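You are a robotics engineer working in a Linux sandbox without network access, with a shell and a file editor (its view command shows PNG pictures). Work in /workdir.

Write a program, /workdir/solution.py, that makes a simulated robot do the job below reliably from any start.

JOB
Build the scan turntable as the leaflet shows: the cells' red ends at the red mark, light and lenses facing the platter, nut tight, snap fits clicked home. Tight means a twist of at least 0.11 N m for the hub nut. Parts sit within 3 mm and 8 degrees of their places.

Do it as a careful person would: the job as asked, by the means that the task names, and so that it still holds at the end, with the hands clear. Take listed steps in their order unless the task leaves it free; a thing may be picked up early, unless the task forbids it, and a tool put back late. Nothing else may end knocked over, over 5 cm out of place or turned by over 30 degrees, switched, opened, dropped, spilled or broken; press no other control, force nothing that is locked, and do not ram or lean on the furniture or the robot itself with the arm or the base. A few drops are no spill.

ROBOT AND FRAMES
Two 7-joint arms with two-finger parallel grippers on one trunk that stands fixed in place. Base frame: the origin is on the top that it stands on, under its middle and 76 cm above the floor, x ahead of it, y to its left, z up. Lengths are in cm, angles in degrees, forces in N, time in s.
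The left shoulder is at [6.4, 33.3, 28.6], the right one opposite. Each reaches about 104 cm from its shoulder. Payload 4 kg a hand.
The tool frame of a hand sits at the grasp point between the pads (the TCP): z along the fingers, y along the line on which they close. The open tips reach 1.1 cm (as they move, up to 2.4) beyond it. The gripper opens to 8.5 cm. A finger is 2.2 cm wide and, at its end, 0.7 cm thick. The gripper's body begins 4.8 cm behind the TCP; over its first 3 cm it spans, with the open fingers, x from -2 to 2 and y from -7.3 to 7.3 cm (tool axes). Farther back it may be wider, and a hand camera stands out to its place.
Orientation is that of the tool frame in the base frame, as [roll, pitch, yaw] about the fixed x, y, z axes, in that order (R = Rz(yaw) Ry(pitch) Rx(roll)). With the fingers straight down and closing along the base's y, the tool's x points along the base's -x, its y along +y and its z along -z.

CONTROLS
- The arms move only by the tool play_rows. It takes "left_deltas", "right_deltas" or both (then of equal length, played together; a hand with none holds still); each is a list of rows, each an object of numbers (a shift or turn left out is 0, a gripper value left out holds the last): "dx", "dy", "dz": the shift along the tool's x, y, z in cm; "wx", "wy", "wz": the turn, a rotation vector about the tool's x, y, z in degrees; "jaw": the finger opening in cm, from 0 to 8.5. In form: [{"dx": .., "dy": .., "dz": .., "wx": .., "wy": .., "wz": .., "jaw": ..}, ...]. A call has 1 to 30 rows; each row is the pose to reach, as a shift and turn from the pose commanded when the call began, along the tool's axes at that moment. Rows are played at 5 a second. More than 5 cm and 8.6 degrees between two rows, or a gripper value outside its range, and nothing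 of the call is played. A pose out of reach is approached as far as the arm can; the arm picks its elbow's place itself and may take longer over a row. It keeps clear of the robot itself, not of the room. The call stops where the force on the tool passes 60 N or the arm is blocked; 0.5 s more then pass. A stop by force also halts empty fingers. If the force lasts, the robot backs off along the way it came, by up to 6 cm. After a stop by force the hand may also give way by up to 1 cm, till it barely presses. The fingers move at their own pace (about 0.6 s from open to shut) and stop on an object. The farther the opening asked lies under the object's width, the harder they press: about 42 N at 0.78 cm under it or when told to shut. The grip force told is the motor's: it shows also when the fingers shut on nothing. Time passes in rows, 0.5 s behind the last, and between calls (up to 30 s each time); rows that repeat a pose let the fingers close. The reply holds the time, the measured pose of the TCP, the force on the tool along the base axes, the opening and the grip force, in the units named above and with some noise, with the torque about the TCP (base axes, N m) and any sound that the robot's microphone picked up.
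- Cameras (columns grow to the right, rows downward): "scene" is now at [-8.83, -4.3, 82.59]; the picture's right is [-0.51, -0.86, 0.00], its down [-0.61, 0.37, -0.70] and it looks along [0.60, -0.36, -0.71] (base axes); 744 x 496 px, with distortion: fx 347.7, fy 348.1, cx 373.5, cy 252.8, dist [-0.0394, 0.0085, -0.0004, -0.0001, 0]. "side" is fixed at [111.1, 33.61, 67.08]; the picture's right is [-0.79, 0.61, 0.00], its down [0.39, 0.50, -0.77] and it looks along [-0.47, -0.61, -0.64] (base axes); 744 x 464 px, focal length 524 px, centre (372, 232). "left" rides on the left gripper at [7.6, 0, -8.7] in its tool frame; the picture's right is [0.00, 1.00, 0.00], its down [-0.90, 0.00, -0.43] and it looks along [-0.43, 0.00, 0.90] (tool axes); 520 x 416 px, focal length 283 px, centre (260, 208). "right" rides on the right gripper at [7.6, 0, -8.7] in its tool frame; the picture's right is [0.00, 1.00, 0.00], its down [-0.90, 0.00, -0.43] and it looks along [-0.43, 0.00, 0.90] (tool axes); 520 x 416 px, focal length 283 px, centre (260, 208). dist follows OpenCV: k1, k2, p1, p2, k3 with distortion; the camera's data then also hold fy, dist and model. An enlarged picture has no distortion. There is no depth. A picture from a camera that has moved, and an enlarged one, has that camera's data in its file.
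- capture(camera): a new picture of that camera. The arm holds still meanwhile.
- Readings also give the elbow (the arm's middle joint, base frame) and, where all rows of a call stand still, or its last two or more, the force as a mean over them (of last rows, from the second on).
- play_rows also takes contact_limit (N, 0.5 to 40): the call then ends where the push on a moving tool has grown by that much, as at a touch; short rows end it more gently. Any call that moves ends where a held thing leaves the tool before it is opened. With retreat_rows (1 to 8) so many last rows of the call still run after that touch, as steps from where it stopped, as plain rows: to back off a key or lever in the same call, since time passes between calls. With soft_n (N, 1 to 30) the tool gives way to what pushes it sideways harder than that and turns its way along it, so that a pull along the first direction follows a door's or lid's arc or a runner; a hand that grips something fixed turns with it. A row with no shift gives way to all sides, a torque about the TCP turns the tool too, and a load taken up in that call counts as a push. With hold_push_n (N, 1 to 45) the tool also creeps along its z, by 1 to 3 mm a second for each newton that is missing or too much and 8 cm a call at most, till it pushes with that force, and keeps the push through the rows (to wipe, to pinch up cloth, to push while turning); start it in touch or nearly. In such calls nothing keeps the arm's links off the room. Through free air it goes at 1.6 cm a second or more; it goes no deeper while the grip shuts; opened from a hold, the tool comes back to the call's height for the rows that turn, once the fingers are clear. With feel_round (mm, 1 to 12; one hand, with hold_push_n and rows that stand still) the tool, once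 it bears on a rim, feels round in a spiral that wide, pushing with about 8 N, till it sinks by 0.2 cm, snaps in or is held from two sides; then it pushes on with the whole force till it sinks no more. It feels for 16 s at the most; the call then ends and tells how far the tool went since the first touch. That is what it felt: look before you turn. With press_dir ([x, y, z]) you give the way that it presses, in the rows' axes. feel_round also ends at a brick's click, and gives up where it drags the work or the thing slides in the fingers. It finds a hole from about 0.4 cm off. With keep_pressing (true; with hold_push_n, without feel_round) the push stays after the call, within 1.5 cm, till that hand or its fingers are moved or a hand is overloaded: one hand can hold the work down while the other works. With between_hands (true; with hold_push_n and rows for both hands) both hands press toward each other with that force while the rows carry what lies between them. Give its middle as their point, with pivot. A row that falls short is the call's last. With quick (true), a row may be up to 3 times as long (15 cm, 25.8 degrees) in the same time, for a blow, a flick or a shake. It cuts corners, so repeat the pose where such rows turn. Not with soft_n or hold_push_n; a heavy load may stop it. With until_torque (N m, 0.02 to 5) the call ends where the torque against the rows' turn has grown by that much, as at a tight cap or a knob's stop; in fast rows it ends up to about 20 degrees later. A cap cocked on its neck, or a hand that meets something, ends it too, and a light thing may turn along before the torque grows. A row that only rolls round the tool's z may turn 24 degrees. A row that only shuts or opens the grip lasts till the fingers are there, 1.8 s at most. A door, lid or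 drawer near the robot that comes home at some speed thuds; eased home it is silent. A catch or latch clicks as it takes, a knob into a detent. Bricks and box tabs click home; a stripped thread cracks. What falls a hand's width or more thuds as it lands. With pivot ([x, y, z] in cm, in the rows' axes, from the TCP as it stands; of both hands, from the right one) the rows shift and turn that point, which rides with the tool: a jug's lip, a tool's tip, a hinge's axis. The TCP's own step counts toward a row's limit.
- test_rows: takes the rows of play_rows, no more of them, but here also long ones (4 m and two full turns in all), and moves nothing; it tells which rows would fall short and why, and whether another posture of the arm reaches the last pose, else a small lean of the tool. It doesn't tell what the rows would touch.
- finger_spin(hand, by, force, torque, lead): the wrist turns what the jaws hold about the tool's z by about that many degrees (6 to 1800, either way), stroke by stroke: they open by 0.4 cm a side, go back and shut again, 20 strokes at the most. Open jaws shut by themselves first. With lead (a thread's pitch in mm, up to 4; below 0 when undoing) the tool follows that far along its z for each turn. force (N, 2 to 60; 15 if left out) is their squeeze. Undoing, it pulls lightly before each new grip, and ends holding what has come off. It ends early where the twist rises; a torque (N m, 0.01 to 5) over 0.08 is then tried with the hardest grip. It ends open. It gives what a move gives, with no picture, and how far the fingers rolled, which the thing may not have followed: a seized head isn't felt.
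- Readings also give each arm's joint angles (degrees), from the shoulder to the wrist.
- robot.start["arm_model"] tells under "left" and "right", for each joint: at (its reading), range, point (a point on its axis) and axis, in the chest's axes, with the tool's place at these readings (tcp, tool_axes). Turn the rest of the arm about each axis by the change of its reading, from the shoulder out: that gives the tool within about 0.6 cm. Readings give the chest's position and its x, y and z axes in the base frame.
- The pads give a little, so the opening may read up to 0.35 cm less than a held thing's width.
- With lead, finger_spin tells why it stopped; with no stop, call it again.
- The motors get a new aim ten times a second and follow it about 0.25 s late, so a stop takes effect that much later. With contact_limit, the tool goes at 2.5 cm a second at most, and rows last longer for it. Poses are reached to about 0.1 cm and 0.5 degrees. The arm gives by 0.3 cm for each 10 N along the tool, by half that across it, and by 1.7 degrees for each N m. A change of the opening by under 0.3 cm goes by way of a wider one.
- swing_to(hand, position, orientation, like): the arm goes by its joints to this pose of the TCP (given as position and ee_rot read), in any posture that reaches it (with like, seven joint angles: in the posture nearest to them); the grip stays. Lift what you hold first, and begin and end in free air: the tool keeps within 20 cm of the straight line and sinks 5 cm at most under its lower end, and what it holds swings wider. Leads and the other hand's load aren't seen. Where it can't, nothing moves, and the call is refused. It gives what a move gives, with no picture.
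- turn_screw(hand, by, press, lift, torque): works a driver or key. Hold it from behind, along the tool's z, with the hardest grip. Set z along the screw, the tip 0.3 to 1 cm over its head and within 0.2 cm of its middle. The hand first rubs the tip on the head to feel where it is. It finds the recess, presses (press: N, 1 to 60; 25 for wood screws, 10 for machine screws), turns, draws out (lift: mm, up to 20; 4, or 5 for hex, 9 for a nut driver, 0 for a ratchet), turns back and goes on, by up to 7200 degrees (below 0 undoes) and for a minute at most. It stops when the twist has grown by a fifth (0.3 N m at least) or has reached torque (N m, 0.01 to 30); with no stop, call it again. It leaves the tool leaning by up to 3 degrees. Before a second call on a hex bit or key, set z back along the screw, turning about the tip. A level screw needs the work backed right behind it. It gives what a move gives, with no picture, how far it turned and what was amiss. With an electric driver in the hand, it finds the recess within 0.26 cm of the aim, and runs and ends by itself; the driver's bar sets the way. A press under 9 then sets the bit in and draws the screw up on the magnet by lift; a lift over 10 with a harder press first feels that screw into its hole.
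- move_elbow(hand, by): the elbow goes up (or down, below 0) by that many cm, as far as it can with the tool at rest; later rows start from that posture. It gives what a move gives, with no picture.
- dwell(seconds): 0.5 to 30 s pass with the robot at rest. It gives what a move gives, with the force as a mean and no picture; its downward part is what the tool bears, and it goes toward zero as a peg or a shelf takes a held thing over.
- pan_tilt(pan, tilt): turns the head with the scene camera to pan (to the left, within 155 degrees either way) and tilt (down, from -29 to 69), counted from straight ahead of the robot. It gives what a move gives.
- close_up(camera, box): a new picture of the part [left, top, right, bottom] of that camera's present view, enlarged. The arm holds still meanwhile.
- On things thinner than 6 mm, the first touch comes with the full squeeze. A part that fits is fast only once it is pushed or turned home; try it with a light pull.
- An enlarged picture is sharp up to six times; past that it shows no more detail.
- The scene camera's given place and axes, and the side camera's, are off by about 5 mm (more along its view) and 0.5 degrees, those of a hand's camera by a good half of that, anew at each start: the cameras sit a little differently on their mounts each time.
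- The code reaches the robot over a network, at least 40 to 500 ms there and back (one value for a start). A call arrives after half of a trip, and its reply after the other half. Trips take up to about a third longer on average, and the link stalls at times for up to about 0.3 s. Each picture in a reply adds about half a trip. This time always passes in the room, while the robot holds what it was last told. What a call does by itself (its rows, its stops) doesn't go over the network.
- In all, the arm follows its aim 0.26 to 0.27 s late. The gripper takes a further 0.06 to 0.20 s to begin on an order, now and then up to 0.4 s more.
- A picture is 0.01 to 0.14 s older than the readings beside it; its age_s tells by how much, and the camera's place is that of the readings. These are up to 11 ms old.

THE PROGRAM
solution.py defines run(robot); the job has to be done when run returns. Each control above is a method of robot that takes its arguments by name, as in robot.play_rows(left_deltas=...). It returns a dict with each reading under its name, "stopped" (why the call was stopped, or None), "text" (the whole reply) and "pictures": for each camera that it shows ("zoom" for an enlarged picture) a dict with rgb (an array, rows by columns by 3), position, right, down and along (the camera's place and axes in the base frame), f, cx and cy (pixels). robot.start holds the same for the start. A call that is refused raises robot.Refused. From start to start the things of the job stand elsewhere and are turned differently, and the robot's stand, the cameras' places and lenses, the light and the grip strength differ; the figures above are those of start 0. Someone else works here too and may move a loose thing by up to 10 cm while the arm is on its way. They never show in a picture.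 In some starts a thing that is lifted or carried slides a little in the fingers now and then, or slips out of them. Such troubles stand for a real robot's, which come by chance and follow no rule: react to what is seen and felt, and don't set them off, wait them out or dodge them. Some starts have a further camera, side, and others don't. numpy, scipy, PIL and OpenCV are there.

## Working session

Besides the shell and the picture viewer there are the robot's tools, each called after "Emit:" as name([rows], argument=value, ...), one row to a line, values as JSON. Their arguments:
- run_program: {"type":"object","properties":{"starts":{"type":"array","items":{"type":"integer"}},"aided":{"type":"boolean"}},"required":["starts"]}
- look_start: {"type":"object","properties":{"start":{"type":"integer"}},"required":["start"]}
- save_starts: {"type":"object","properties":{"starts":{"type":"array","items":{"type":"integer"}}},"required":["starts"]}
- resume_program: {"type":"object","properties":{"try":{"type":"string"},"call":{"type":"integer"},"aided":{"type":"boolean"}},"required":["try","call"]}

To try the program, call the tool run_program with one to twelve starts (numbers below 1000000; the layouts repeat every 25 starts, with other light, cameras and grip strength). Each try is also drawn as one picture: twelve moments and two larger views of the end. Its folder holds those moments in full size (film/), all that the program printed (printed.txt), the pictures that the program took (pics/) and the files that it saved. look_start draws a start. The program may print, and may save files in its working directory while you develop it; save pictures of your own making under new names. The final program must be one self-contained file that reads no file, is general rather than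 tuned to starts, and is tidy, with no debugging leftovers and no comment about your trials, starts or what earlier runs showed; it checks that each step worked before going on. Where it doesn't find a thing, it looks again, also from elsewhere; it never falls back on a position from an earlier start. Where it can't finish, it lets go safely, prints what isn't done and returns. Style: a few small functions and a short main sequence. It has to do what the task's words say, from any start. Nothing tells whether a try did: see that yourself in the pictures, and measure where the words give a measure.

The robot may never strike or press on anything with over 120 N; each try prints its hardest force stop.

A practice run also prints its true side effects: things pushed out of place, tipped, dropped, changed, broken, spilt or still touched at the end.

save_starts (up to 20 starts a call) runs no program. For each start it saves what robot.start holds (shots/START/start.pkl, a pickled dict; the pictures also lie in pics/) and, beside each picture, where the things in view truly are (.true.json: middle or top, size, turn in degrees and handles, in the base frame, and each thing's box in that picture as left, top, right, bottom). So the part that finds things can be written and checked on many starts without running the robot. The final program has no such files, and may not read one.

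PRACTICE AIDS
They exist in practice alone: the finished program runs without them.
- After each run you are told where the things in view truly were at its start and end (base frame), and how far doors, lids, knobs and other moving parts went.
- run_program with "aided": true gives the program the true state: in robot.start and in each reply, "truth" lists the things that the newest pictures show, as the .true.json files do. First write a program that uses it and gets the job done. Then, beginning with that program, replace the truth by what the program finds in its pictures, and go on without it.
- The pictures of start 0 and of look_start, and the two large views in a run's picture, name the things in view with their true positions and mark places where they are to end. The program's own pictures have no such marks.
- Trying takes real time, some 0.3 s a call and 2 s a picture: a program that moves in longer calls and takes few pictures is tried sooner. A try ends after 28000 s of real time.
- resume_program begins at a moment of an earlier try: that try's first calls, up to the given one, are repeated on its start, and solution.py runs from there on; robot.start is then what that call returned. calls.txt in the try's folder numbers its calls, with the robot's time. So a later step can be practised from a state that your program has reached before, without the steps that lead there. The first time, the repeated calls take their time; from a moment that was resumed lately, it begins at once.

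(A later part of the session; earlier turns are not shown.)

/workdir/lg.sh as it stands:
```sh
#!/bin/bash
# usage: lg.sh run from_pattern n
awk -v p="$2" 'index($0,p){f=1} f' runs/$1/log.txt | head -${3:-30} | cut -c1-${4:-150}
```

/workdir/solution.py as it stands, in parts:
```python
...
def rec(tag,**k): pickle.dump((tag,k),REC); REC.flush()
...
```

View /workdir/tmp.png

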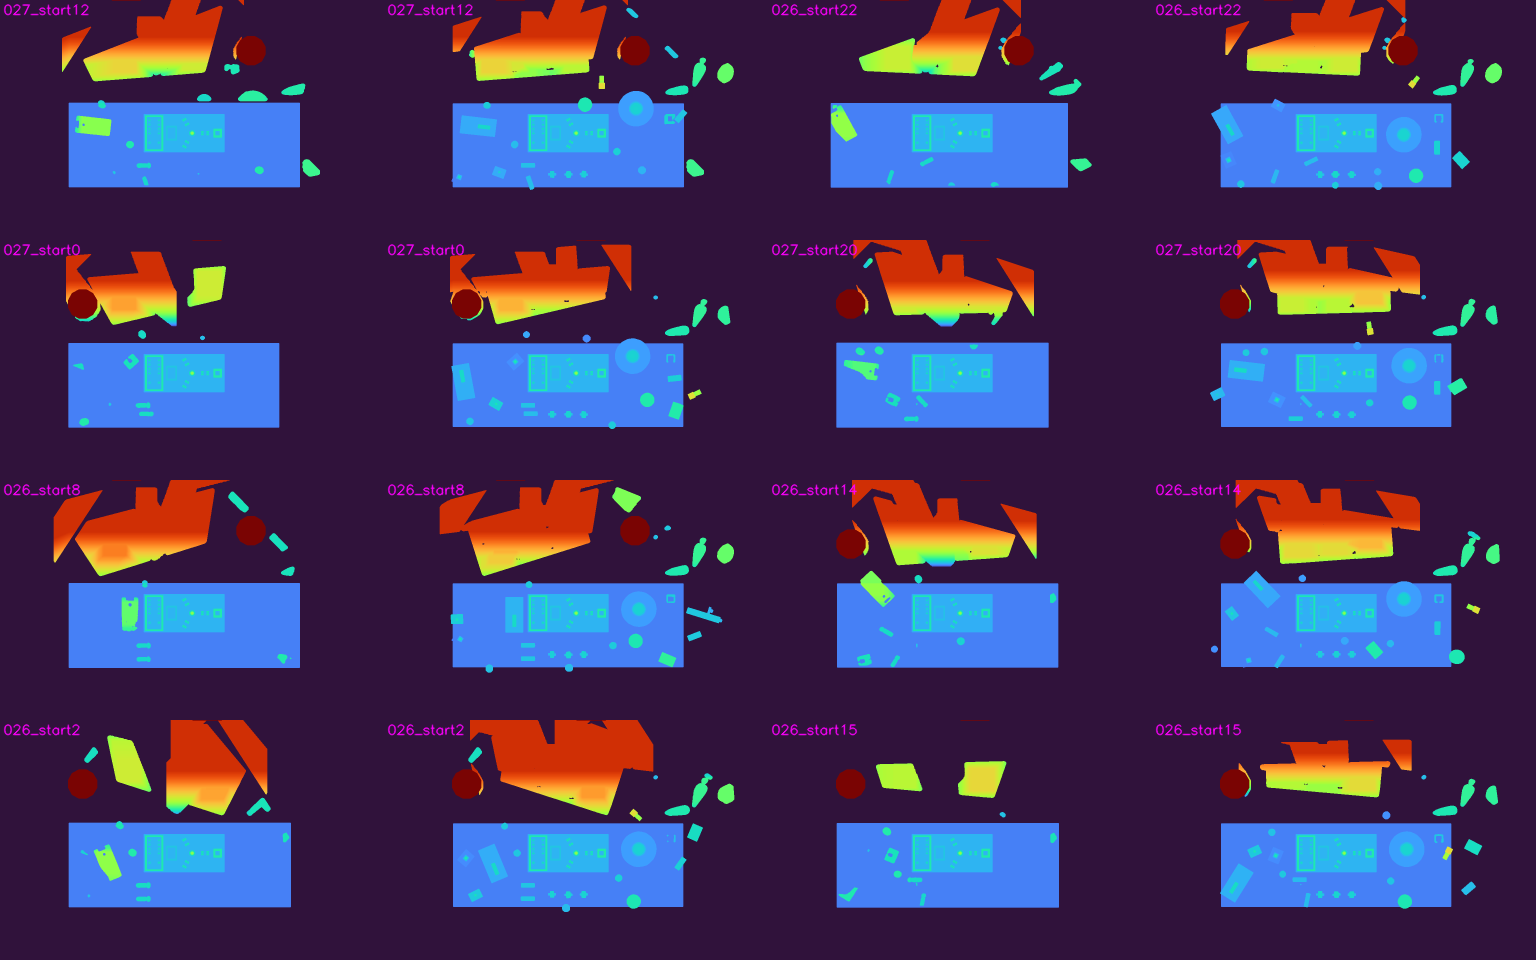

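Emit:
run_program(starts=[32,34,36,44,49,37,26,29], aided=true)

```text
start 32: the program ran to its end; ended at 1439 s after 666 calls; force stops 0; side effects: none; picture: runs/028_start32/film.png
truly, at the start (base frame, cm): control card middle [40.4, -54.7, 2.6], turned 59.0 degrees; support roller middle [58.0, -39.6, 2.1], turned 45.0 degrees; support roller middle [62.2, -35.4, 2.1], turned 45.0 degrees; support roller middle [66.5, -31.1, 2.1], turned 45.0 degrees; thrust bush middle [74.6, -30.3, 1.1], turned -141.0 degrees; dotted platter middle [72.8, -7.8, 2.0], turned 114.0 degrees; gear motor middle [33.0, -25.5, 2.1], turned -153.0 degrees; drive wheel middle [37.5, -37.2, 1.8], turned 169.0 degrees; battery cell middle [52.7, -47.0, 1.9], turned 45.0 degrees; battery cell middle [49.2, -43.5, 1.9], turned 45.0 degrees; battery cover middle [26.6, -44.1, 2.2], turned 110.0 degrees; speed knob middle [29.3, -62.4, 1.8], turned -115.0 degrees; hub nut middle [69.0, -21.5, 1.9], turned -50.0 degrees; prop stage middle [45.6, -8.1, 1.7], turned 88.0 degrees; camera mast middle [87.8, 6.0, 6.7], turned 110.0 degrees; fill light middle [82.0, -1.5, 1.9], turned 45.0 degrees
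truly, at the end (base frame, cm): control card middle [45.9, -34.8, 4.2], turned -135.0 degrees; support roller middle [54.6, -26.8, 3.3], turned 105.0 degrees; support roller middle [48.7, -21.0, 3.3], turned -16.0 degrees; support roller middle [56.8, -18.9, 3.3], turned 45.0 degrees; thrust bush middle [53.4, -22.2, 3.9], turned -98.0 degrees; dotted platter middle [53.4, -22.3, 5.5], turned 108.0 degrees; gear motor middle [47.9, -27.7, 3.6], turned -135.0 degrees; drive wheel middle [47.9, -27.7, 4.9], turned 179.0 degrees; battery cell middle [42.8, -31.7, 3.1], turned 44.0 degrees; battery cell middle [40.5, -29.4, 3.1], turned 45.0 degrees; battery cover middle [43.3, -32.3, 5.0], turned 45.0 degrees; speed knob middle [45.9, -34.8, 5.6], turned -64.0 degrees; hub nut middle [53.4, -22.2, 7.7], turned -38.0 degrees; prop stage middle [53.4, -22.3, 7.6], turned 130.0 degrees; camera mast middle [59.2, -16.5, 8.8], turned 45.0 degrees; fill light middle [58.3, -17.4, 11.3], turned 45.0 degrees
camera head: the fingers did not get hold of it; trying again
camera head: the fingers did not get hold of it; trying again
camera head: the fingers did not get hold of it; trying again
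camera head: the fingers did not get hold of it; trying again
The turntable is built.

start 34: the program ran to its end; ended at 1527 s after 594 calls; force stops 0; side effects: none; picture: runs/028_start34/film.png
truly, at the start (base frame, cm): control card middle [37.4, -64.0, 2.6], turned -122.0 degrees; support roller middle [54.5, -43.2, 2.1], turned 45.0 degrees; support roller middle [58.7, -38.9, 2.1], turned 45.0 degrees; support roller middle [62.9, -34.7, 2.1], turned 45.0 degrees; thrust bush middle [52.9, -3.6, 0.5], turned -137.0 degrees; dotted platter middle [65.4, -8.1, 2.0], turned 45.0 degrees; gear motor middle [43.7, -58.0, 2.4], turned 46.0 degrees; drive wheel middle [18.7, -56.3, 1.8], turned 133.0 degrees; battery cell middle [47.2, -49.2, 1.6], turned -53.0 degrees; battery cell middle [49.9, -40.7, 1.6], turned -164.0 degrees; battery cover middle [18.8, -41.6, 2.2], turned -168.0 degrees; speed knob middle [33.0, -44.8, 1.8], turned -10.0 degrees; hub nut middle [65.2, -24.6, 1.9], turned -99.0 degrees; prop stage middle [56.6, 7.0, 1.7], turned -78.0 degrees; camera mast middle [68.2, 4.2, 7.6], turned -173.0 degrees; fill light middle [74.2, -4.4, 1.9], turned 42.0 degrees
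truly, at the end (base frame, cm): control card middle [42.3, -38.5, 4.2], turned 46.0 degrees; support roller middle [45.2, -24.6, 3.3], turned 166.0 degrees; support roller middle [51.0, -30.4, 3.3], turned 105.0 degrees; support roller middle [53.3, -22.4, 3.3], turned 46.0 degrees; thrust bush middle [49.9, -25.8, 3.9], turned -110.0 degrees; dotted platter middle [49.8, -25.8, 5.5], turned 38.0 degrees; gear motor middle [44.3, -31.3, 3.6], turned 45.0 degrees; drive wheel middle [44.3, -31.3, 4.9], turned -162.0 degrees; battery cell middle [39.2, -35.3, 3.1], turned 45.0 degrees; battery cell middle [37.0, -33.1, 3.1], turned 45.0 degrees; battery cover middle [39.8, -35.9, 5.1], turned 45.0 degrees; speed knob middle [42.3, -38.5, 5.6], turned 6.0 degrees; hub nut middle [49.8, -25.8, 7.7], turned -95.0 degrees; prop stage middle [49.8, -25.8, 7.6], turned -104.0 degrees; camera mast middle [55.6, -20.0, 8.8], turned 45.0 degrees; fill light middle [54.7, -20.9, 11.3], turned 47.0 degrees
drive wheel: it is no longer where it was; trying again
The turntable is built.

start 36: the program ran to its end; ended at 873 s after 302 calls; force stops 0; side effects: none; picture: runs/028_start36/film.png
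truly, at the start (base frame, cm): control card middle [45.4, -51.3, 2.6], turned 90.0 degrees; support roller middle [58.0, -39.6, 2.1], turned 45.0 degrees; support roller middle [62.2, -35.4, 2.1], turned 45.0 degrees; support roller middle [66.5, -31.1, 2.1], turned 45.0 degrees; thrust bush middle [52.4, 4.2, 0.5], turned -119.0 degrees; dotted platter middle [69.4, -8.2, 2.0], turned 39.0 degrees; gear motor middle [32.2, -25.6, 2.1], turned 86.0 degrees; drive wheel middle [60.2, -43.4, 1.8], turned 125.0 degrees; battery cell middle [52.7, -47.1, 1.9], turned 45.0 degrees; battery cell middle [49.2, -43.5, 1.9], turned 45.0 degrees; battery cover middle [22.9, -45.0, 2.2], turned 80.0 degrees; speed knob middle [57.3, -32.0, 1.8], turned -150.0 degrees; hub nut middle [68.7, -22.2, 1.9], turned 57.0 degrees; prop stage middle [82.3, -19.0, 2.6], turned -22.0 degrees; camera mast middle [50.7, -3.7, 6.7], turned -102.0 degrees; fill light middle [84.1, 2.4, 1.9], turned -21.0 degrees
truly, at the end (base frame, cm): control card middle [45.9, -35.0, 4.2], turned -135.0 degrees; support roller middle [58.0, -39.6, 2.1], turned 45.0 degrees; support roller middle [62.2, -35.4, 2.1], turned 45.0 degrees; support roller middle [66.5, -31.1, 2.1], turned 45.0 degrees; thrust bush middle [52.4, 4.2, 0.5], turned -119.0 degrees; dotted platter middle [69.4, -8.2, 2.0], turned 39.0 degrees; gear motor middle [33.5, -24.8, 2.1], turned 82.0 degrees; drive wheel middle [60.2, -43.4, 1.8], turned 125.0 degrees; battery cell middle [40.5, -29.5, 3.1], turned 45.0 degrees; battery cell middle [42.8, -31.7, 3.1], turned 45.0 degrees; battery cover middle [43.3, -32.3, 5.0], turned 45.0 degrees; speed knob middle [45.9, -35.0, 5.6], turned -153.0 degrees; hub nut middle [68.7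, -22.2, 1.9], turned 57.0 degrees; prop stage middle [82.3, -19.0, 2.6], turned -22.0 degrees; camera mast middle [50.7, -3.7, 6.7], turned -102.0 degrees; fill light middle [84.1, 2.4, 1.9], turned -21.0 degrees
motor: it slipped out of the fingers; trying again
motor: there is no way to take hold of it; trying again
motor: there is no way to take hold of it; trying again
motor: there is no way to take hold of it; trying again
motor: there is no way to take hold of it; trying again
motor: there is no way to take hold of it; trying again
motor: there is no way to take hold of it; trying again
motor: there is no way to take hold of it; trying again
motor: there is no way to take hold of it; trying again
motor: there is no way to take hold of it; trying again
motor: there is no way to take hold of it; trying again
motor: there is no way to take hold of it; trying again
Stopped, as the motor could not be fitted. Not fitted: motor, drive wheel, bush, roller, roller, roller, platter, nut, stage, mast, light, camera head.

start 44: the program ran to its end; ended at 1692 s after 699 calls; force stops 0; side effects: none; picture: runs/028_start44/film.png
truly, at the start (base frame, cm): control card middle [22.3, -48.5, 2.6], turned 65.0 degrees; support roller middle [58.0, -39.6, 2.1], turned 45.0 degrees; support roller middle [62.2, -35.4, 2.1], turned 45.0 degrees; support roller middle [66.5, -31.1, 2.1], turned 45.0 degrees; thrust bush middle [74.6, -28.8, 1.4], turned -58.0 degrees; dotted platter middle [68.0, -2.8, 2.0], turned -108.0 degrees; gear motor middle [29.8, -58.6, 2.4], turned -1.0 degrees; drive wheel middle [24.0, -37.1, 1.8], turned 92.0 degrees; battery cell middle [55.1, -41.4, 1.6], turned 135.0 degrees; battery cell middle [49.2, -43.5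, 1.9], turned 45.0 degrees; battery cover middle [29.7, -45.3, 2.2], turned 45.0 degrees; speed knob middle [31.0, -36.2, 1.8], turned -41.0 degrees; hub nut middle [78.0, -23.1, 1.9], turned 13.0 degrees; prop stage middle [91.9, -11.0, 2.6], turned -11.0 degrees; camera mast middle [71.9, -18.2, 7.6], turned 2.0 degrees; fill light middle [91.2, 2.7, 1.0], turned 127.0 degrees
truly, at the end (base frame, cm): control card middle [45.9, -34.8, 4.2], turned 45.0 degrees; support roller middle [54.6, -26.9, 3.3], turned -75.0 degrees; support roller middle [48.7, -21.0, 3.3], turned 165.0 degrees; support roller middle [56.8, -18.9, 3.3], turned -135.0 degrees; thrust bush middle [53.4, -22.3, 3.9], turned -54.0 degrees; dotted platter middle [53.3, -22.2, 5.5], turned -125.0 degrees; gear motor middle [47.9, -27.8, 3.6], turned 45.0 degrees; drive wheel middle [47.9, -27.8, 4.9], turned 106.0 degrees; battery cell middle [42.8, -31.7, 3.1], turned 45.0 degrees; battery cell middle [40.5, -29.5, 3.1], turned 45.0 degrees; battery cover middle [43.3, -32.3, 5.0], turned 45.0 degrees; speed knob middle [45.9, -34.8, 5.6], turned -35.0 degrees; hub nut middle [53.4, -22.3, 7.7], turned 135.0 degrees; prop stage middle [53.3, -22.2, 7.6], turned -48.0 degrees; camera mast middle [59.2, -16.5, 8.8], turned 45.0 degrees; fill light middle [58.3, -17.4, 11.3], turned 44.0 degrees
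cell: the fingers did not get hold of it; trying again
cell: the fingers did not get hold of it; trying again
cell: the fingers did not get hold of it; trying again
bush: it slipped out of the fingers; trying again
bush: it is no longer where it was; trying again
light: the arm was stopped on its way; trying again
The turntable is built.

start 49: the program ran to its end; ended at 3265 s after 2315 calls; force stops 0; side effects: none; picture: runs/028_start49/film.png
truly, at the start (base frame, cm): control card middle [28.4, -62.1, 2.6], turned 105.0 degrees; support roller middle [58.0, -39.6, 2.1], turned 45.0 degrees; support roller middle [62.2, -35.4, 2.1], turned 45.0 degrees; support roller middle [66.5, -31.1, 2.1], turned 45.0 degrees; thrust bush middle [83.2, -21.9, 1.1], turned 75.0 degrees; dotted platter middle [68.9, -4.6, 2.0], turned 45.0 degrees; gear motor middle [37.9, -51.9, 2.4], turned -44.0 degrees; drive wheel middle [27.8, -34.7, 1.8], turned 27.0 degrees; battery cell middle [49.4, -51.3, 1.6], turned -103.0 degrees; battery cell middle [49.2, -43.5, 1.9], turned 45.0 degrees; battery cover middle [22.8, -43.4, 2.2], turned -114.0 degrees; speed knob middle [34.9, -67.2, 1.8], turned 12.0 degrees; hub nut middle [73.8, -18.8, 1.9], turned 80.0 degrees; prop stage middle [51.8, -1.2, 1.7], turned -41.0 degrees; camera mast middle [53.2, 7.8, 6.7], turned 1.0 degrees; fill light middle [88.7, -1.9, 1.9], turned -178.0 degrees
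truly, at the end (base frame, cm): control card middle [48.5, -33.8, 5.2], turned -133.0 degrees; support roller middle [58.3, -39.7, 2.1], turned 45.0 degrees; support roller middle [62.5, -35.5, 2.1], turned 45.0 degrees; support roller middle [66.8, -31.2, 2.1], turned 45.0 degrees; thrust bush middle [83.8, -22.4, 0.5], turned 77.0 degrees; dotted platter middle [69.2, -4.7, 2.0], turned 45.0 degrees; gear motor middle [38.2, -52.0, 2.4], turned -44.0 degrees; drive wheel middle [28.1, -34.9, 1.8], turned 27.0 degrees; battery cell middle [43.2, -32.0, 3.1], turned 46.0 degrees; battery cell middle [41.0, -29.7, 3.1], turned 46.0 degrees; battery cover middle [27.9, -47.8, 2.2], turned -75.0 degrees; speed knob middle [35.3, -67.3, 1.8], turned 12.0 degrees; hub nut middle [74.1, -18.9, 1.9], turned 80.0 degrees; prop stage middle [51.8, -1.2, 1.7], turned -41.0 degrees; camera mast middle [53.2, 7.8, 6.7], turned 1.0 degrees; fill light middle [88.9, -2.0, 1.9], turned -178.0 degrees
cell: it is no longer where it was; trying again
cover: it does not go into its seat; trying again
cover: it does not go into its seat; trying again
cover: it does not go into its seat; trying again
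cover: it does not go into its seat; trying again
cover: it slipped out of the fingers; trying again
cover: it does not go into its seat; trying again
cover: it does not go into its seat; trying again
cover: it does not go into its seat; trying again
cover: it does not go into its seat; trying again
cover: it does not go into its seat; trying again
cover: it does not go into its seat; trying again
cover: it does not go into its seat; trying again
Stopped, as the cover could not be fitted. Not fitted: cover, knob, motor, drive wheel, bush, roller, roller, roller, platter, nut, stage, mast, light, camera head.

start 37: the program ran to its end; ended at 2654 s after 1794 calls; force stops 0; side effects: none; picture: runs/028_start37/film.png
truly, at the start (base frame, cm): control card middle [86.0, 19.8, 2.6], turned -158.0 degrees; support roller middle [60.8, 43.9, 2.1], turned 135.0 degrees; support roller middle [56.6, 48.1, 2.1], turned 135.0 degrees; support roller middle [52.3, 52.3, 2.1], turned 135.0 degrees; thrust bush middle [35.9, 66.5, 1.4], turned -176.0 degrees; dotted platter middle [21.1, 48.6, 2.0], turned 147.0 degrees; gear motor middle [74.1, 29.1, 2.4], turned -156.0 degrees; drive wheel middle [62.9, 26.0, 1.8], turned -64.0 degrees; battery cell middle [68.9, 40.2, 1.6], turned 64.0 degrees; battery cell middle [64.7, 35.0, 1.9], turned 135.0 degrees; battery cover middle [67.6, 11.5, 2.2], turned 39.0 degrees; speed knob middle [59.8, 8.3, 1.8], turned 99.0 degrees; hub nut middle [37.8, 54.9, 1.9], turned -99.0 degrees; prop stage middle [33.5, 34.1, 2.6], turned 135.0 degrees; camera mast middle [23.2, 32.5, 6.7], turned 45.0 degrees; fill light middle [11.0, 62.5, 1.9], turned 94.0 degrees
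truly, at the end (base frame, cm): control card middle [55.7, 30.7, 4.2], turned 132.0 degrees; support roller middle [61.1, 43.8, 2.1], turned 135.0 degrees; support roller middle [56.8, 48.1, 2.1], turned 135.0 degrees; support roller middle [52.6, 52.3, 2.1], turned 135.0 degrees; thrust bush middle [36.1, 66.5, 1.4], turned -176.0 degrees; dotted platter middle [21.3, 48.6, 2.0], turned 148.0 degrees; gear motor middle [66.1, 16.6, 2.4], turned 165.0 degrees; drive wheel middle [63.1, 25.9, 1.8], turned -64.0 degrees; battery cell middle [52.4, 27.8, 3.1], turned 132.0 degrees; battery cell middle [50.1, 25.7, 3.1], turned 132.0 degrees; battery cover middle [53.0, 28.4, 5.0], turned 133.0 degrees; speed knob middle [55.7, 30.7, 5.6], turned 117.0 degrees; hub nut middle [38.0, 54.8, 1.9], turned -99.0 degrees; prop stage middle [33.8, 34.1, 2.6], turned 135.0 degrees; camera mast middle [23.2, 32.5, 6.7], turned 45.0 degrees; fill light middle [11.2, 62.4, 1.9], turned 94.0 degrees
motor: it slipped out of the fingers; trying again
motor: the fingers did not get hold of it; trying again
  return _methods._mean(a, axis=axis, dtype=dtype,
  ret = ret.dtype.type(ret / rcount)
motor: it does not go into its seat; trying again
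motor: it does not go into its seat; trying again
motor: it does not go into its seat; trying again
motor: it does not go into its seat; trying again
motor: it does not go into its seat; trying again
motor: it does not go into its seat; trying again
motor: it does not go into its seat; trying again
motor: it does not go into its seat; trying again
motor: it does not go into its seat; trying again
motor: it does not go into its seat; trying again
Stopped, as the motor could not be fitted. Not fitted: motor, drive wheel, bush, roller, roller, roller, platter, nut, stage, mast, light, camera head.

start 26: the program ran to its end; ended at 1410 s after 642 calls; force stops 0; side effects: none; picture: runs/028_start26/film.png
truly, at the start (base frame, cm): control card middle [37.9, -60.4, 2.6], turned 121.0 degrees; support roller middle [58.0, -39.6, 2.1], turned 45.0 degrees; support roller middle [62.2, -35.4, 2.1], turned 45.0 degrees; support roller middle [66.5, -31.1, 2.1], turned 45.0 degrees; thrust bush middle [61.4, -29.6, 1.4], turned 144.0 degrees; dotted platter middle [68.3, -4.0, 2.0], turned 22.0 degrees; gear motor middle [39.0, -50.8, 2.4], turned -91.0 degrees; drive wheel middle [21.1, -51.4, 1.8], turned 24.0 degrees; battery cell middle [47.9, -52.1, 1.6], turned -85.0 degrees; battery cell middle [49.2, -43.5, 1.9], turned 45.0 degrees; battery cover middle [33.4, -24.8, 1.9], turned 138.0 degrees; speed knob middle [30.0, -35.6, 1.8], turned 69.0 degrees; hub nut middle [73.5, -19.6, 1.9], turned -63.0 degrees; prop stage middle [81.7, -19.9, 2.6], turned 156.0 degrees; camera mast middle [73.1, 9.6, 7.6], turned 76.0 degrees; fill light middle [83.3, -6.0, 1.9], turned -37.0 degrees
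truly, at the end (base frame, cm): control card middle [45.9, -34.9, 4.2], turned -135.0 degrees; support roller middle [54.6, -26.8, 3.3], turned 105.0 degrees; support roller middle [48.7, -21.1, 3.3], turned 165.0 degrees; support roller middle [56.8, -18.8, 3.3], turned 45.0 degrees; thrust bush middle [53.3, -22.3, 3.9], turned 157.0 degrees; dotted platter middle [53.4, -22.3, 5.5], turned 7.0 degrees; gear motor middle [47.9, -27.7, 3.6], turned -135.0 degrees; drive wheel middle [47.9, -27.7, 4.9], turned 81.0 degrees; battery cell middle [42.8, -31.7, 3.1], turned 45.0 degrees; battery cell middle [40.5, -29.5, 3.1], turned 45.0 degrees; battery cover middle [43.3, -32.3, 5.1], turned 45.0 degrees; speed knob middle [45.9, -34.9, 5.6], turned 72.0 degrees; hub nut middle [53.4, -22.3, 7.7], turned -62.0 degrees; prop stage middle [53.4, -22.3, 7.6], turned 152.0 degrees; camera mast middle [59.1, -16.4, 8.8], turned 45.0 degrees; fill light middle [58.3, -17.3, 11.3], turned 45.0 degrees
The turntable is built.

start 29: the program ran to its end; ended at 1458 s after 673 calls; force stops 0; side effects: none; picture: runs/028_start29/film.png
truly, at the start (base frame, cm): control card middle [39.0, -40.4, 2.6], turned 104.0 degrees; support roller middle [58.0, -39.6, 2.1], turned 45.0 degrees; support roller middle [62.2, -35.4, 2.1], turned 45.0 degrees; support roller middle [66.5, -31.1, 2.1], turned 45.0 degrees; thrust bush middle [74.0, -13.9, 1.4], turned 75.0 degrees; dotted platter middle [63.4, 0.3, 2.0], turned 36.0 degrees; gear motor middle [22.8, -57.6, 2.3], turned -61.0 degrees; drive wheel middle [29.5, -53.7, 1.8], turned -173.0 degrees; battery cell middle [56.8, -45.9, 1.6], turned -84.0 degrees; battery cell middle [54.1, -38.1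, 1.6], turned -130.0 degrees; battery cover middle [27.9, -34.7, 2.2], turned 107.0 degrees; speed knob middle [40.7, -57.0, 1.8], turned -5.0 degrees; hub nut middle [75.6, -20.2, 1.9], turned -85.0 degrees; prop stage middle [81.6, -14.7, 2.6], turned 49.0 degrees; camera mast middle [74.3, -6.0, 7.6], turned -160.0 degrees; fill light middle [85.9, -2.3, 1.9], turned 130.0 degrees
truly, at the end (base frame, cm): control card middle [45.9, -34.8, 4.2], turned -135.0 degrees; support roller middle [54.6, -26.9, 3.3], turned -75.0 degrees; support roller middle [48.7, -21.0, 3.3], turned 165.0 degrees; support roller middle [56.8, -18.9, 3.3], turned 46.0 degrees; thrust bush middle [53.4, -22.3, 3.9], turned 129.0 degrees; dotted platter middle [53.4, -22.2, 5.5], turned 19.0 degrees; gear motor middle [47.9, -27.7, 3.6], turned 45.0 degrees; drive wheel middle [47.9, -27.7, 4.9], turned -121.0 degrees; battery cell middle [42.8, -31.7, 3.1], turned 45.0 degrees; battery cell middle [40.5, -29.4, 3.1], turned 45.0 degrees; battery cover middle [43.3, -32.3, 5.0], turned 45.0 degrees; speed knob middle [45.9, -34.8, 5.6], turned 29.0 degrees; hub nut middle [53.4, -22.3, 7.7], turned -79.0 degrees; prop stage middle [53.4, -22.2, 7.6], turned 52.0 degrees; camera mast middle [59.2, -16.5, 8.8], turned 45.0 degrees; fill light middle [58.3, -17.4, 11.3], turned 45.0 degrees
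cell: the fingers did not get hold of it; trying again
cell: the fingers did not get hold of it; trying again
cell: the fingers did not get hold of it; trying again
The turntable is built.
```

```bash
cd /workdir; ./lg.sh 028_start36 "== motor" 22 190; echo ------; ./lg.sh 028_start49 "== control" 62 170
```

```text
[200 430s] == motor
[208 446s]   inspect motor at [-17.36  12.59  -0.15] upset 10.9 score 0.52 err [ 0.    0.01 -0.15] moved 0.19
[208 446s]   grip w 3.2 open 4.5 cost 10 tilt 7->10 goal [-7.75  0.    0.  ] tool [-0.   -0.36  3.29]
[215 460s]   in hand: seen-held [-0.06  0.02 -0.04] [-0.23  0.09  0.14] score 0.72  [-0.01  0.02 -0.15]
[215 460s]   picked opening 3.21 q [ 20.  31.  -4. 134.  22.  21. -47.]
[216 463s]       play_rows stopped in row 11 (right hand): the held thing left the tool; the commanded pose is now the measured one
[217 464s]   release empty: opening 0.0 z 9.39
[219 468s]   recovered motor at [-13.91   9.94   0.47] upset 7.8 score 0.52 err [4.32 0.56 0.47]
[219 468s]   SETBACK in move it slipped out of the fingers
[225 478s]   base moved [-0.   -0.01] [-0.19] 0.75
[225 478s]   inspect NOT SEEN
[233 500s]   base moved [-0.01  0.  ] [0.16] 0.75
[233 500s]   inspect motor at [-7.53 -0.45  0.21] upset 153.5 score 0.72 err [14.86 -3.1   0.21] moved 1.84
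[233 500s]   SETBACK in move there is no way to take hold of it
[239 529s]   base moved [-0.01  0.01] [-0.07] 0.73
[239 529s]   inspect motor at [-7.39 -0.45  0.23] upset 155.9 score 0.51 err [14.95 -2.98  0.23] moved 0.21
[239 529s]   SETBACK in move there is no way to take hold of it
[245 561s]   base moved [ 0.01 -0.01] [0.03] 0.71
[245 561s]   inspect motor at [-7.41 -0.21  0.17] upset 149.4 score 0.57 err [14.78 -2.83  0.17] moved 0.31
[245 561s]   SETBACK in move there is no way to take hold of it
[251 594s]   base moved [-0.02 -0.01] [-0.01] 0.72
[251 594s]   inspect motor at [-7.48 -0.45  0.21] upset 153.0 score 0.64 err [14.88 -3.07  0.21] moved 0.20
------
[54 128s] == control card
[60 169s]   inspect control card at [-45.84 -10.51   0.44] upset 0.0 score 0.50 err [ 0.01 -0.01 -0.06] moved 0.16
[60 169s]   grip w 1.6 open 2.9 cost 0 tilt 0->0 goal [-14.25  -3.61   0.4 ] tool [0.   0.   2.88]
[68 187s]   in hand: seen-held [-0.11 -0.03 -0.05] [ 0.47 -0.32 -0.25] score 0.47  [ 0.06  0.01 -0.06]
[68 187s]   picked opening 1.63 q [-49.  34.   5. 121.  -6.  25. -16.]
[70 193s]   in hand: seen-held [-0.11 -0.03 -0.1 ] [ 0.38 -0.28 -0.16] score 0.45  [-0.03 -0.   -0.06]
[73 198s]   sink over -0.04 aside [ 0.1  -0.06] F [-0.8  1.   1.4]
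[73 198s]   inserted [ 0.1  -0.07 -0.04] fast False F [-0.8  1.   1.4]
[81 211s]   base moved [0.02 0.04] [0.07] 0.58
[81 211s]   inspect control card at [-14.26  -3.64   2.04] upset 0.0 score 0.58 err [-0.01  0.01 -0.06] moved 0.11
[81 211s] DONE control card [-0.01 -0.03 -0.  ] 0.3deg cpu 69 real 407
[81 211s] == cell
[87 221s]   inspect cell at [-23.41 -17.66  -0.52] upset 0.0 score 0.59 err [-0.04  0.02 -0.01] moved 0.06
[87 221s]   grip w 1.38 open 2.7 cost 0 tilt 0->0 goal [-14.24   0.8    1.05] tool [1.98 0.   0.  ]
[89 229s]   SETBACK in pick it is no longer where it was
[95 238s]   inspect cell at [-23.31 -17.71  -0.51] upset 0.0 score 0.54 err [ 0.06  0.07 -0.01] moved 0.11
[95 238s]   grip w 1.38 open 2.7 cost 0 tilt 0->0 goal [-14.24   0.8    1.05] tool [1.98 0.   0.  ]
[101 249s]   in hand: seen-held [-0.03 -0.02 -0.02] [-0.01  0.58  0.16] score 0.52  [ 0.03  0.05 -0.01]
[101 249s]   picked opening 1.33 q [-18.  42.   7. 101.  -8.  37. -73.]
[105 259s]   in hand: seen-held [-0.03 -0.02  0.02] [-0.01  0.61  0.09] score 0.49  [-0.1  -0.12  0.05]
[110 266s]   sink over 0.37 aside [-0.11 -0.03] F [-3.18 -1.39  3.9 ]
[111 268s]       play_rows heard: snap
[111 268s]   inserted [-0.12 -0.06 -0.08] fast True F [-4.4  -1.68  7.5 ]
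[119 281s]   base moved [-0.  0.] [0.1] 0.53
[119 281s]   inspect cell at [-14.27   0.79   1.02] upset 0.0 score 0.56 err [-0.04  0.01  0.02] moved 0.08
[119 281s] DONE cell [-0.05 -0.01 -0.03] 0.1deg cpu 73 real 498
[119 281s] == cell
[125 292s]   inspect cell at [-18.11 -12.01  -0.16] upset 0.0 score 0.57 err [-0.07 -0.03  0.04] moved 0.06
[125 292s]   grip w 1.38 open 2.7 cost 0 tilt 0->0 goal [-14.24   4.01   1.05] tool [1.98 0.   0.  ]
[131 302s]   in hand: seen-held [-0.06 -0.02 -0.03] [ 0.    0.66 -0.14] score 0.50  [-0.01  0.01  0.04]
[131 302s]   picked opening 1.36 q [-10.  40.   6. 107.  -6.  34.  64.]
[133 307s]   in hand: seen-held [-0.06 -0.02  0.09] [ 0.01  0.75 -0.19] score 0.52  [-0.01 -0.04  0.2 ]
[136 312s]   sink over 0.44 aside [-0.01 -0.01] F [1.97 1.37 3.31]
[137 313s]       play_rows heard: snap
[137 313s]   inserted [-0.01 -0.04 -0.02] fast True F [1.03 1.41 6.39]
[145 326s]   base moved [-0.   -0.05] [-0.19] 0.52
[145 326s]   inspect cell at [-14.28   4.04   0.96] upset 0.0 score 0.59 err [-0.04 -0.01 -0.04] moved 0.11
[145 326s] DONE cell [-0.07  0.03 -0.09] 0.1deg cpu 75 real 560
[145 326s] == cover
[153 340s]   inspect cover at [-36.62   6.72   0.02] upset 0.0 score 0.70 err [-0.03 -0.   -0.07] moved 0.03
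[153 340s]   grip w 1.24 open 2.5 cost 0 tilt 10->10 goal [-14.24   0.     1.6 ] tool [0.   1.91 3.45]
[161 354s]   in hand: seen-held [-0.03 -0.03 -0.07] [-0.07  0.27  0.04] score 0.63  [ 0.01  0.02 -0.08]
[161 354s]   picked opening 1.22 q [-12.  30.  24. 140. -24.  25.  33.]
[163 360s]   in hand: seen-held [ 0.05 -0.03  0.33] [-0.07  0.25  0.14] score 0.50  [-0.14 -0.02  1.03]
[166 365s]   sink over 2.39 aside [ 0.01 -0.07] F [-1.28 -0.11  3.55]
[169 369s]   sink over 2.36 aside [-0.    0.02] F [-1.11 -0.19  3.28]
[172 372s]   sink over 2.35 aside [-0.07 -0.04] F [-0.81 -0.09  2.57]
[175 376s]   sink over 2.40 aside [0.07 0.09] F [-0.55 -0.4   2.64]
[178 380s]   sink over 2.34 aside [-0.07  0.1 ] F [-0.4  -0.25  3.04]
[181 384s]   sink over 2.38 aside [ 0.04 -0.21] F [-0.81 -0.44  2.67]
[184 389s]   sink over 2.39 aside [0.15 0.22] F [-1.08 -0.97  3.17]
[187 393s]   sink over 2.37 aside [-0.12 -0.04] F [-0.57 -0.14  3.01]
[190 397s]   sink over 2.35 aside [ 0.15 -0.09] F [-0.84 -0.49  3.08]
[195 404s]   sink over 1.49 aside [-0.09  0.15] F [-1.15  0.06  2.91]
[201 412s]   sink over 1.33 aside [-0.07 -0.24] F [-1.67  0.24  3.56]
[209 422s]   sink over 1.35 aside [0.17 0.03] F [-1.93 -3.51  3.78]
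[217 432s]   sink over 1.27 aside [-0.08 -0.06] F [0.01 2.05 3.23]
[223 440s]   sink over 1.29 aside [ 0.1  -0.31] F [-1.69 -0.09  3.6 ]
[231 450s]   sink over 1.24 aside [0.1  0.07] F [-1.7  -2.41  3.19]
[239 460s]   sink over 1.26 aside [-0.07 -0.28] F [-0.78  1.15  2.96]
[247 469s]   sink over 1.27 aside [ 0.11 -0.16] F [-1.16  0.13  3.1 ]
[255 479s]   sink over 1.24 aside [-0.04 -0.06] F [-0.57  0.19  3.11]
```

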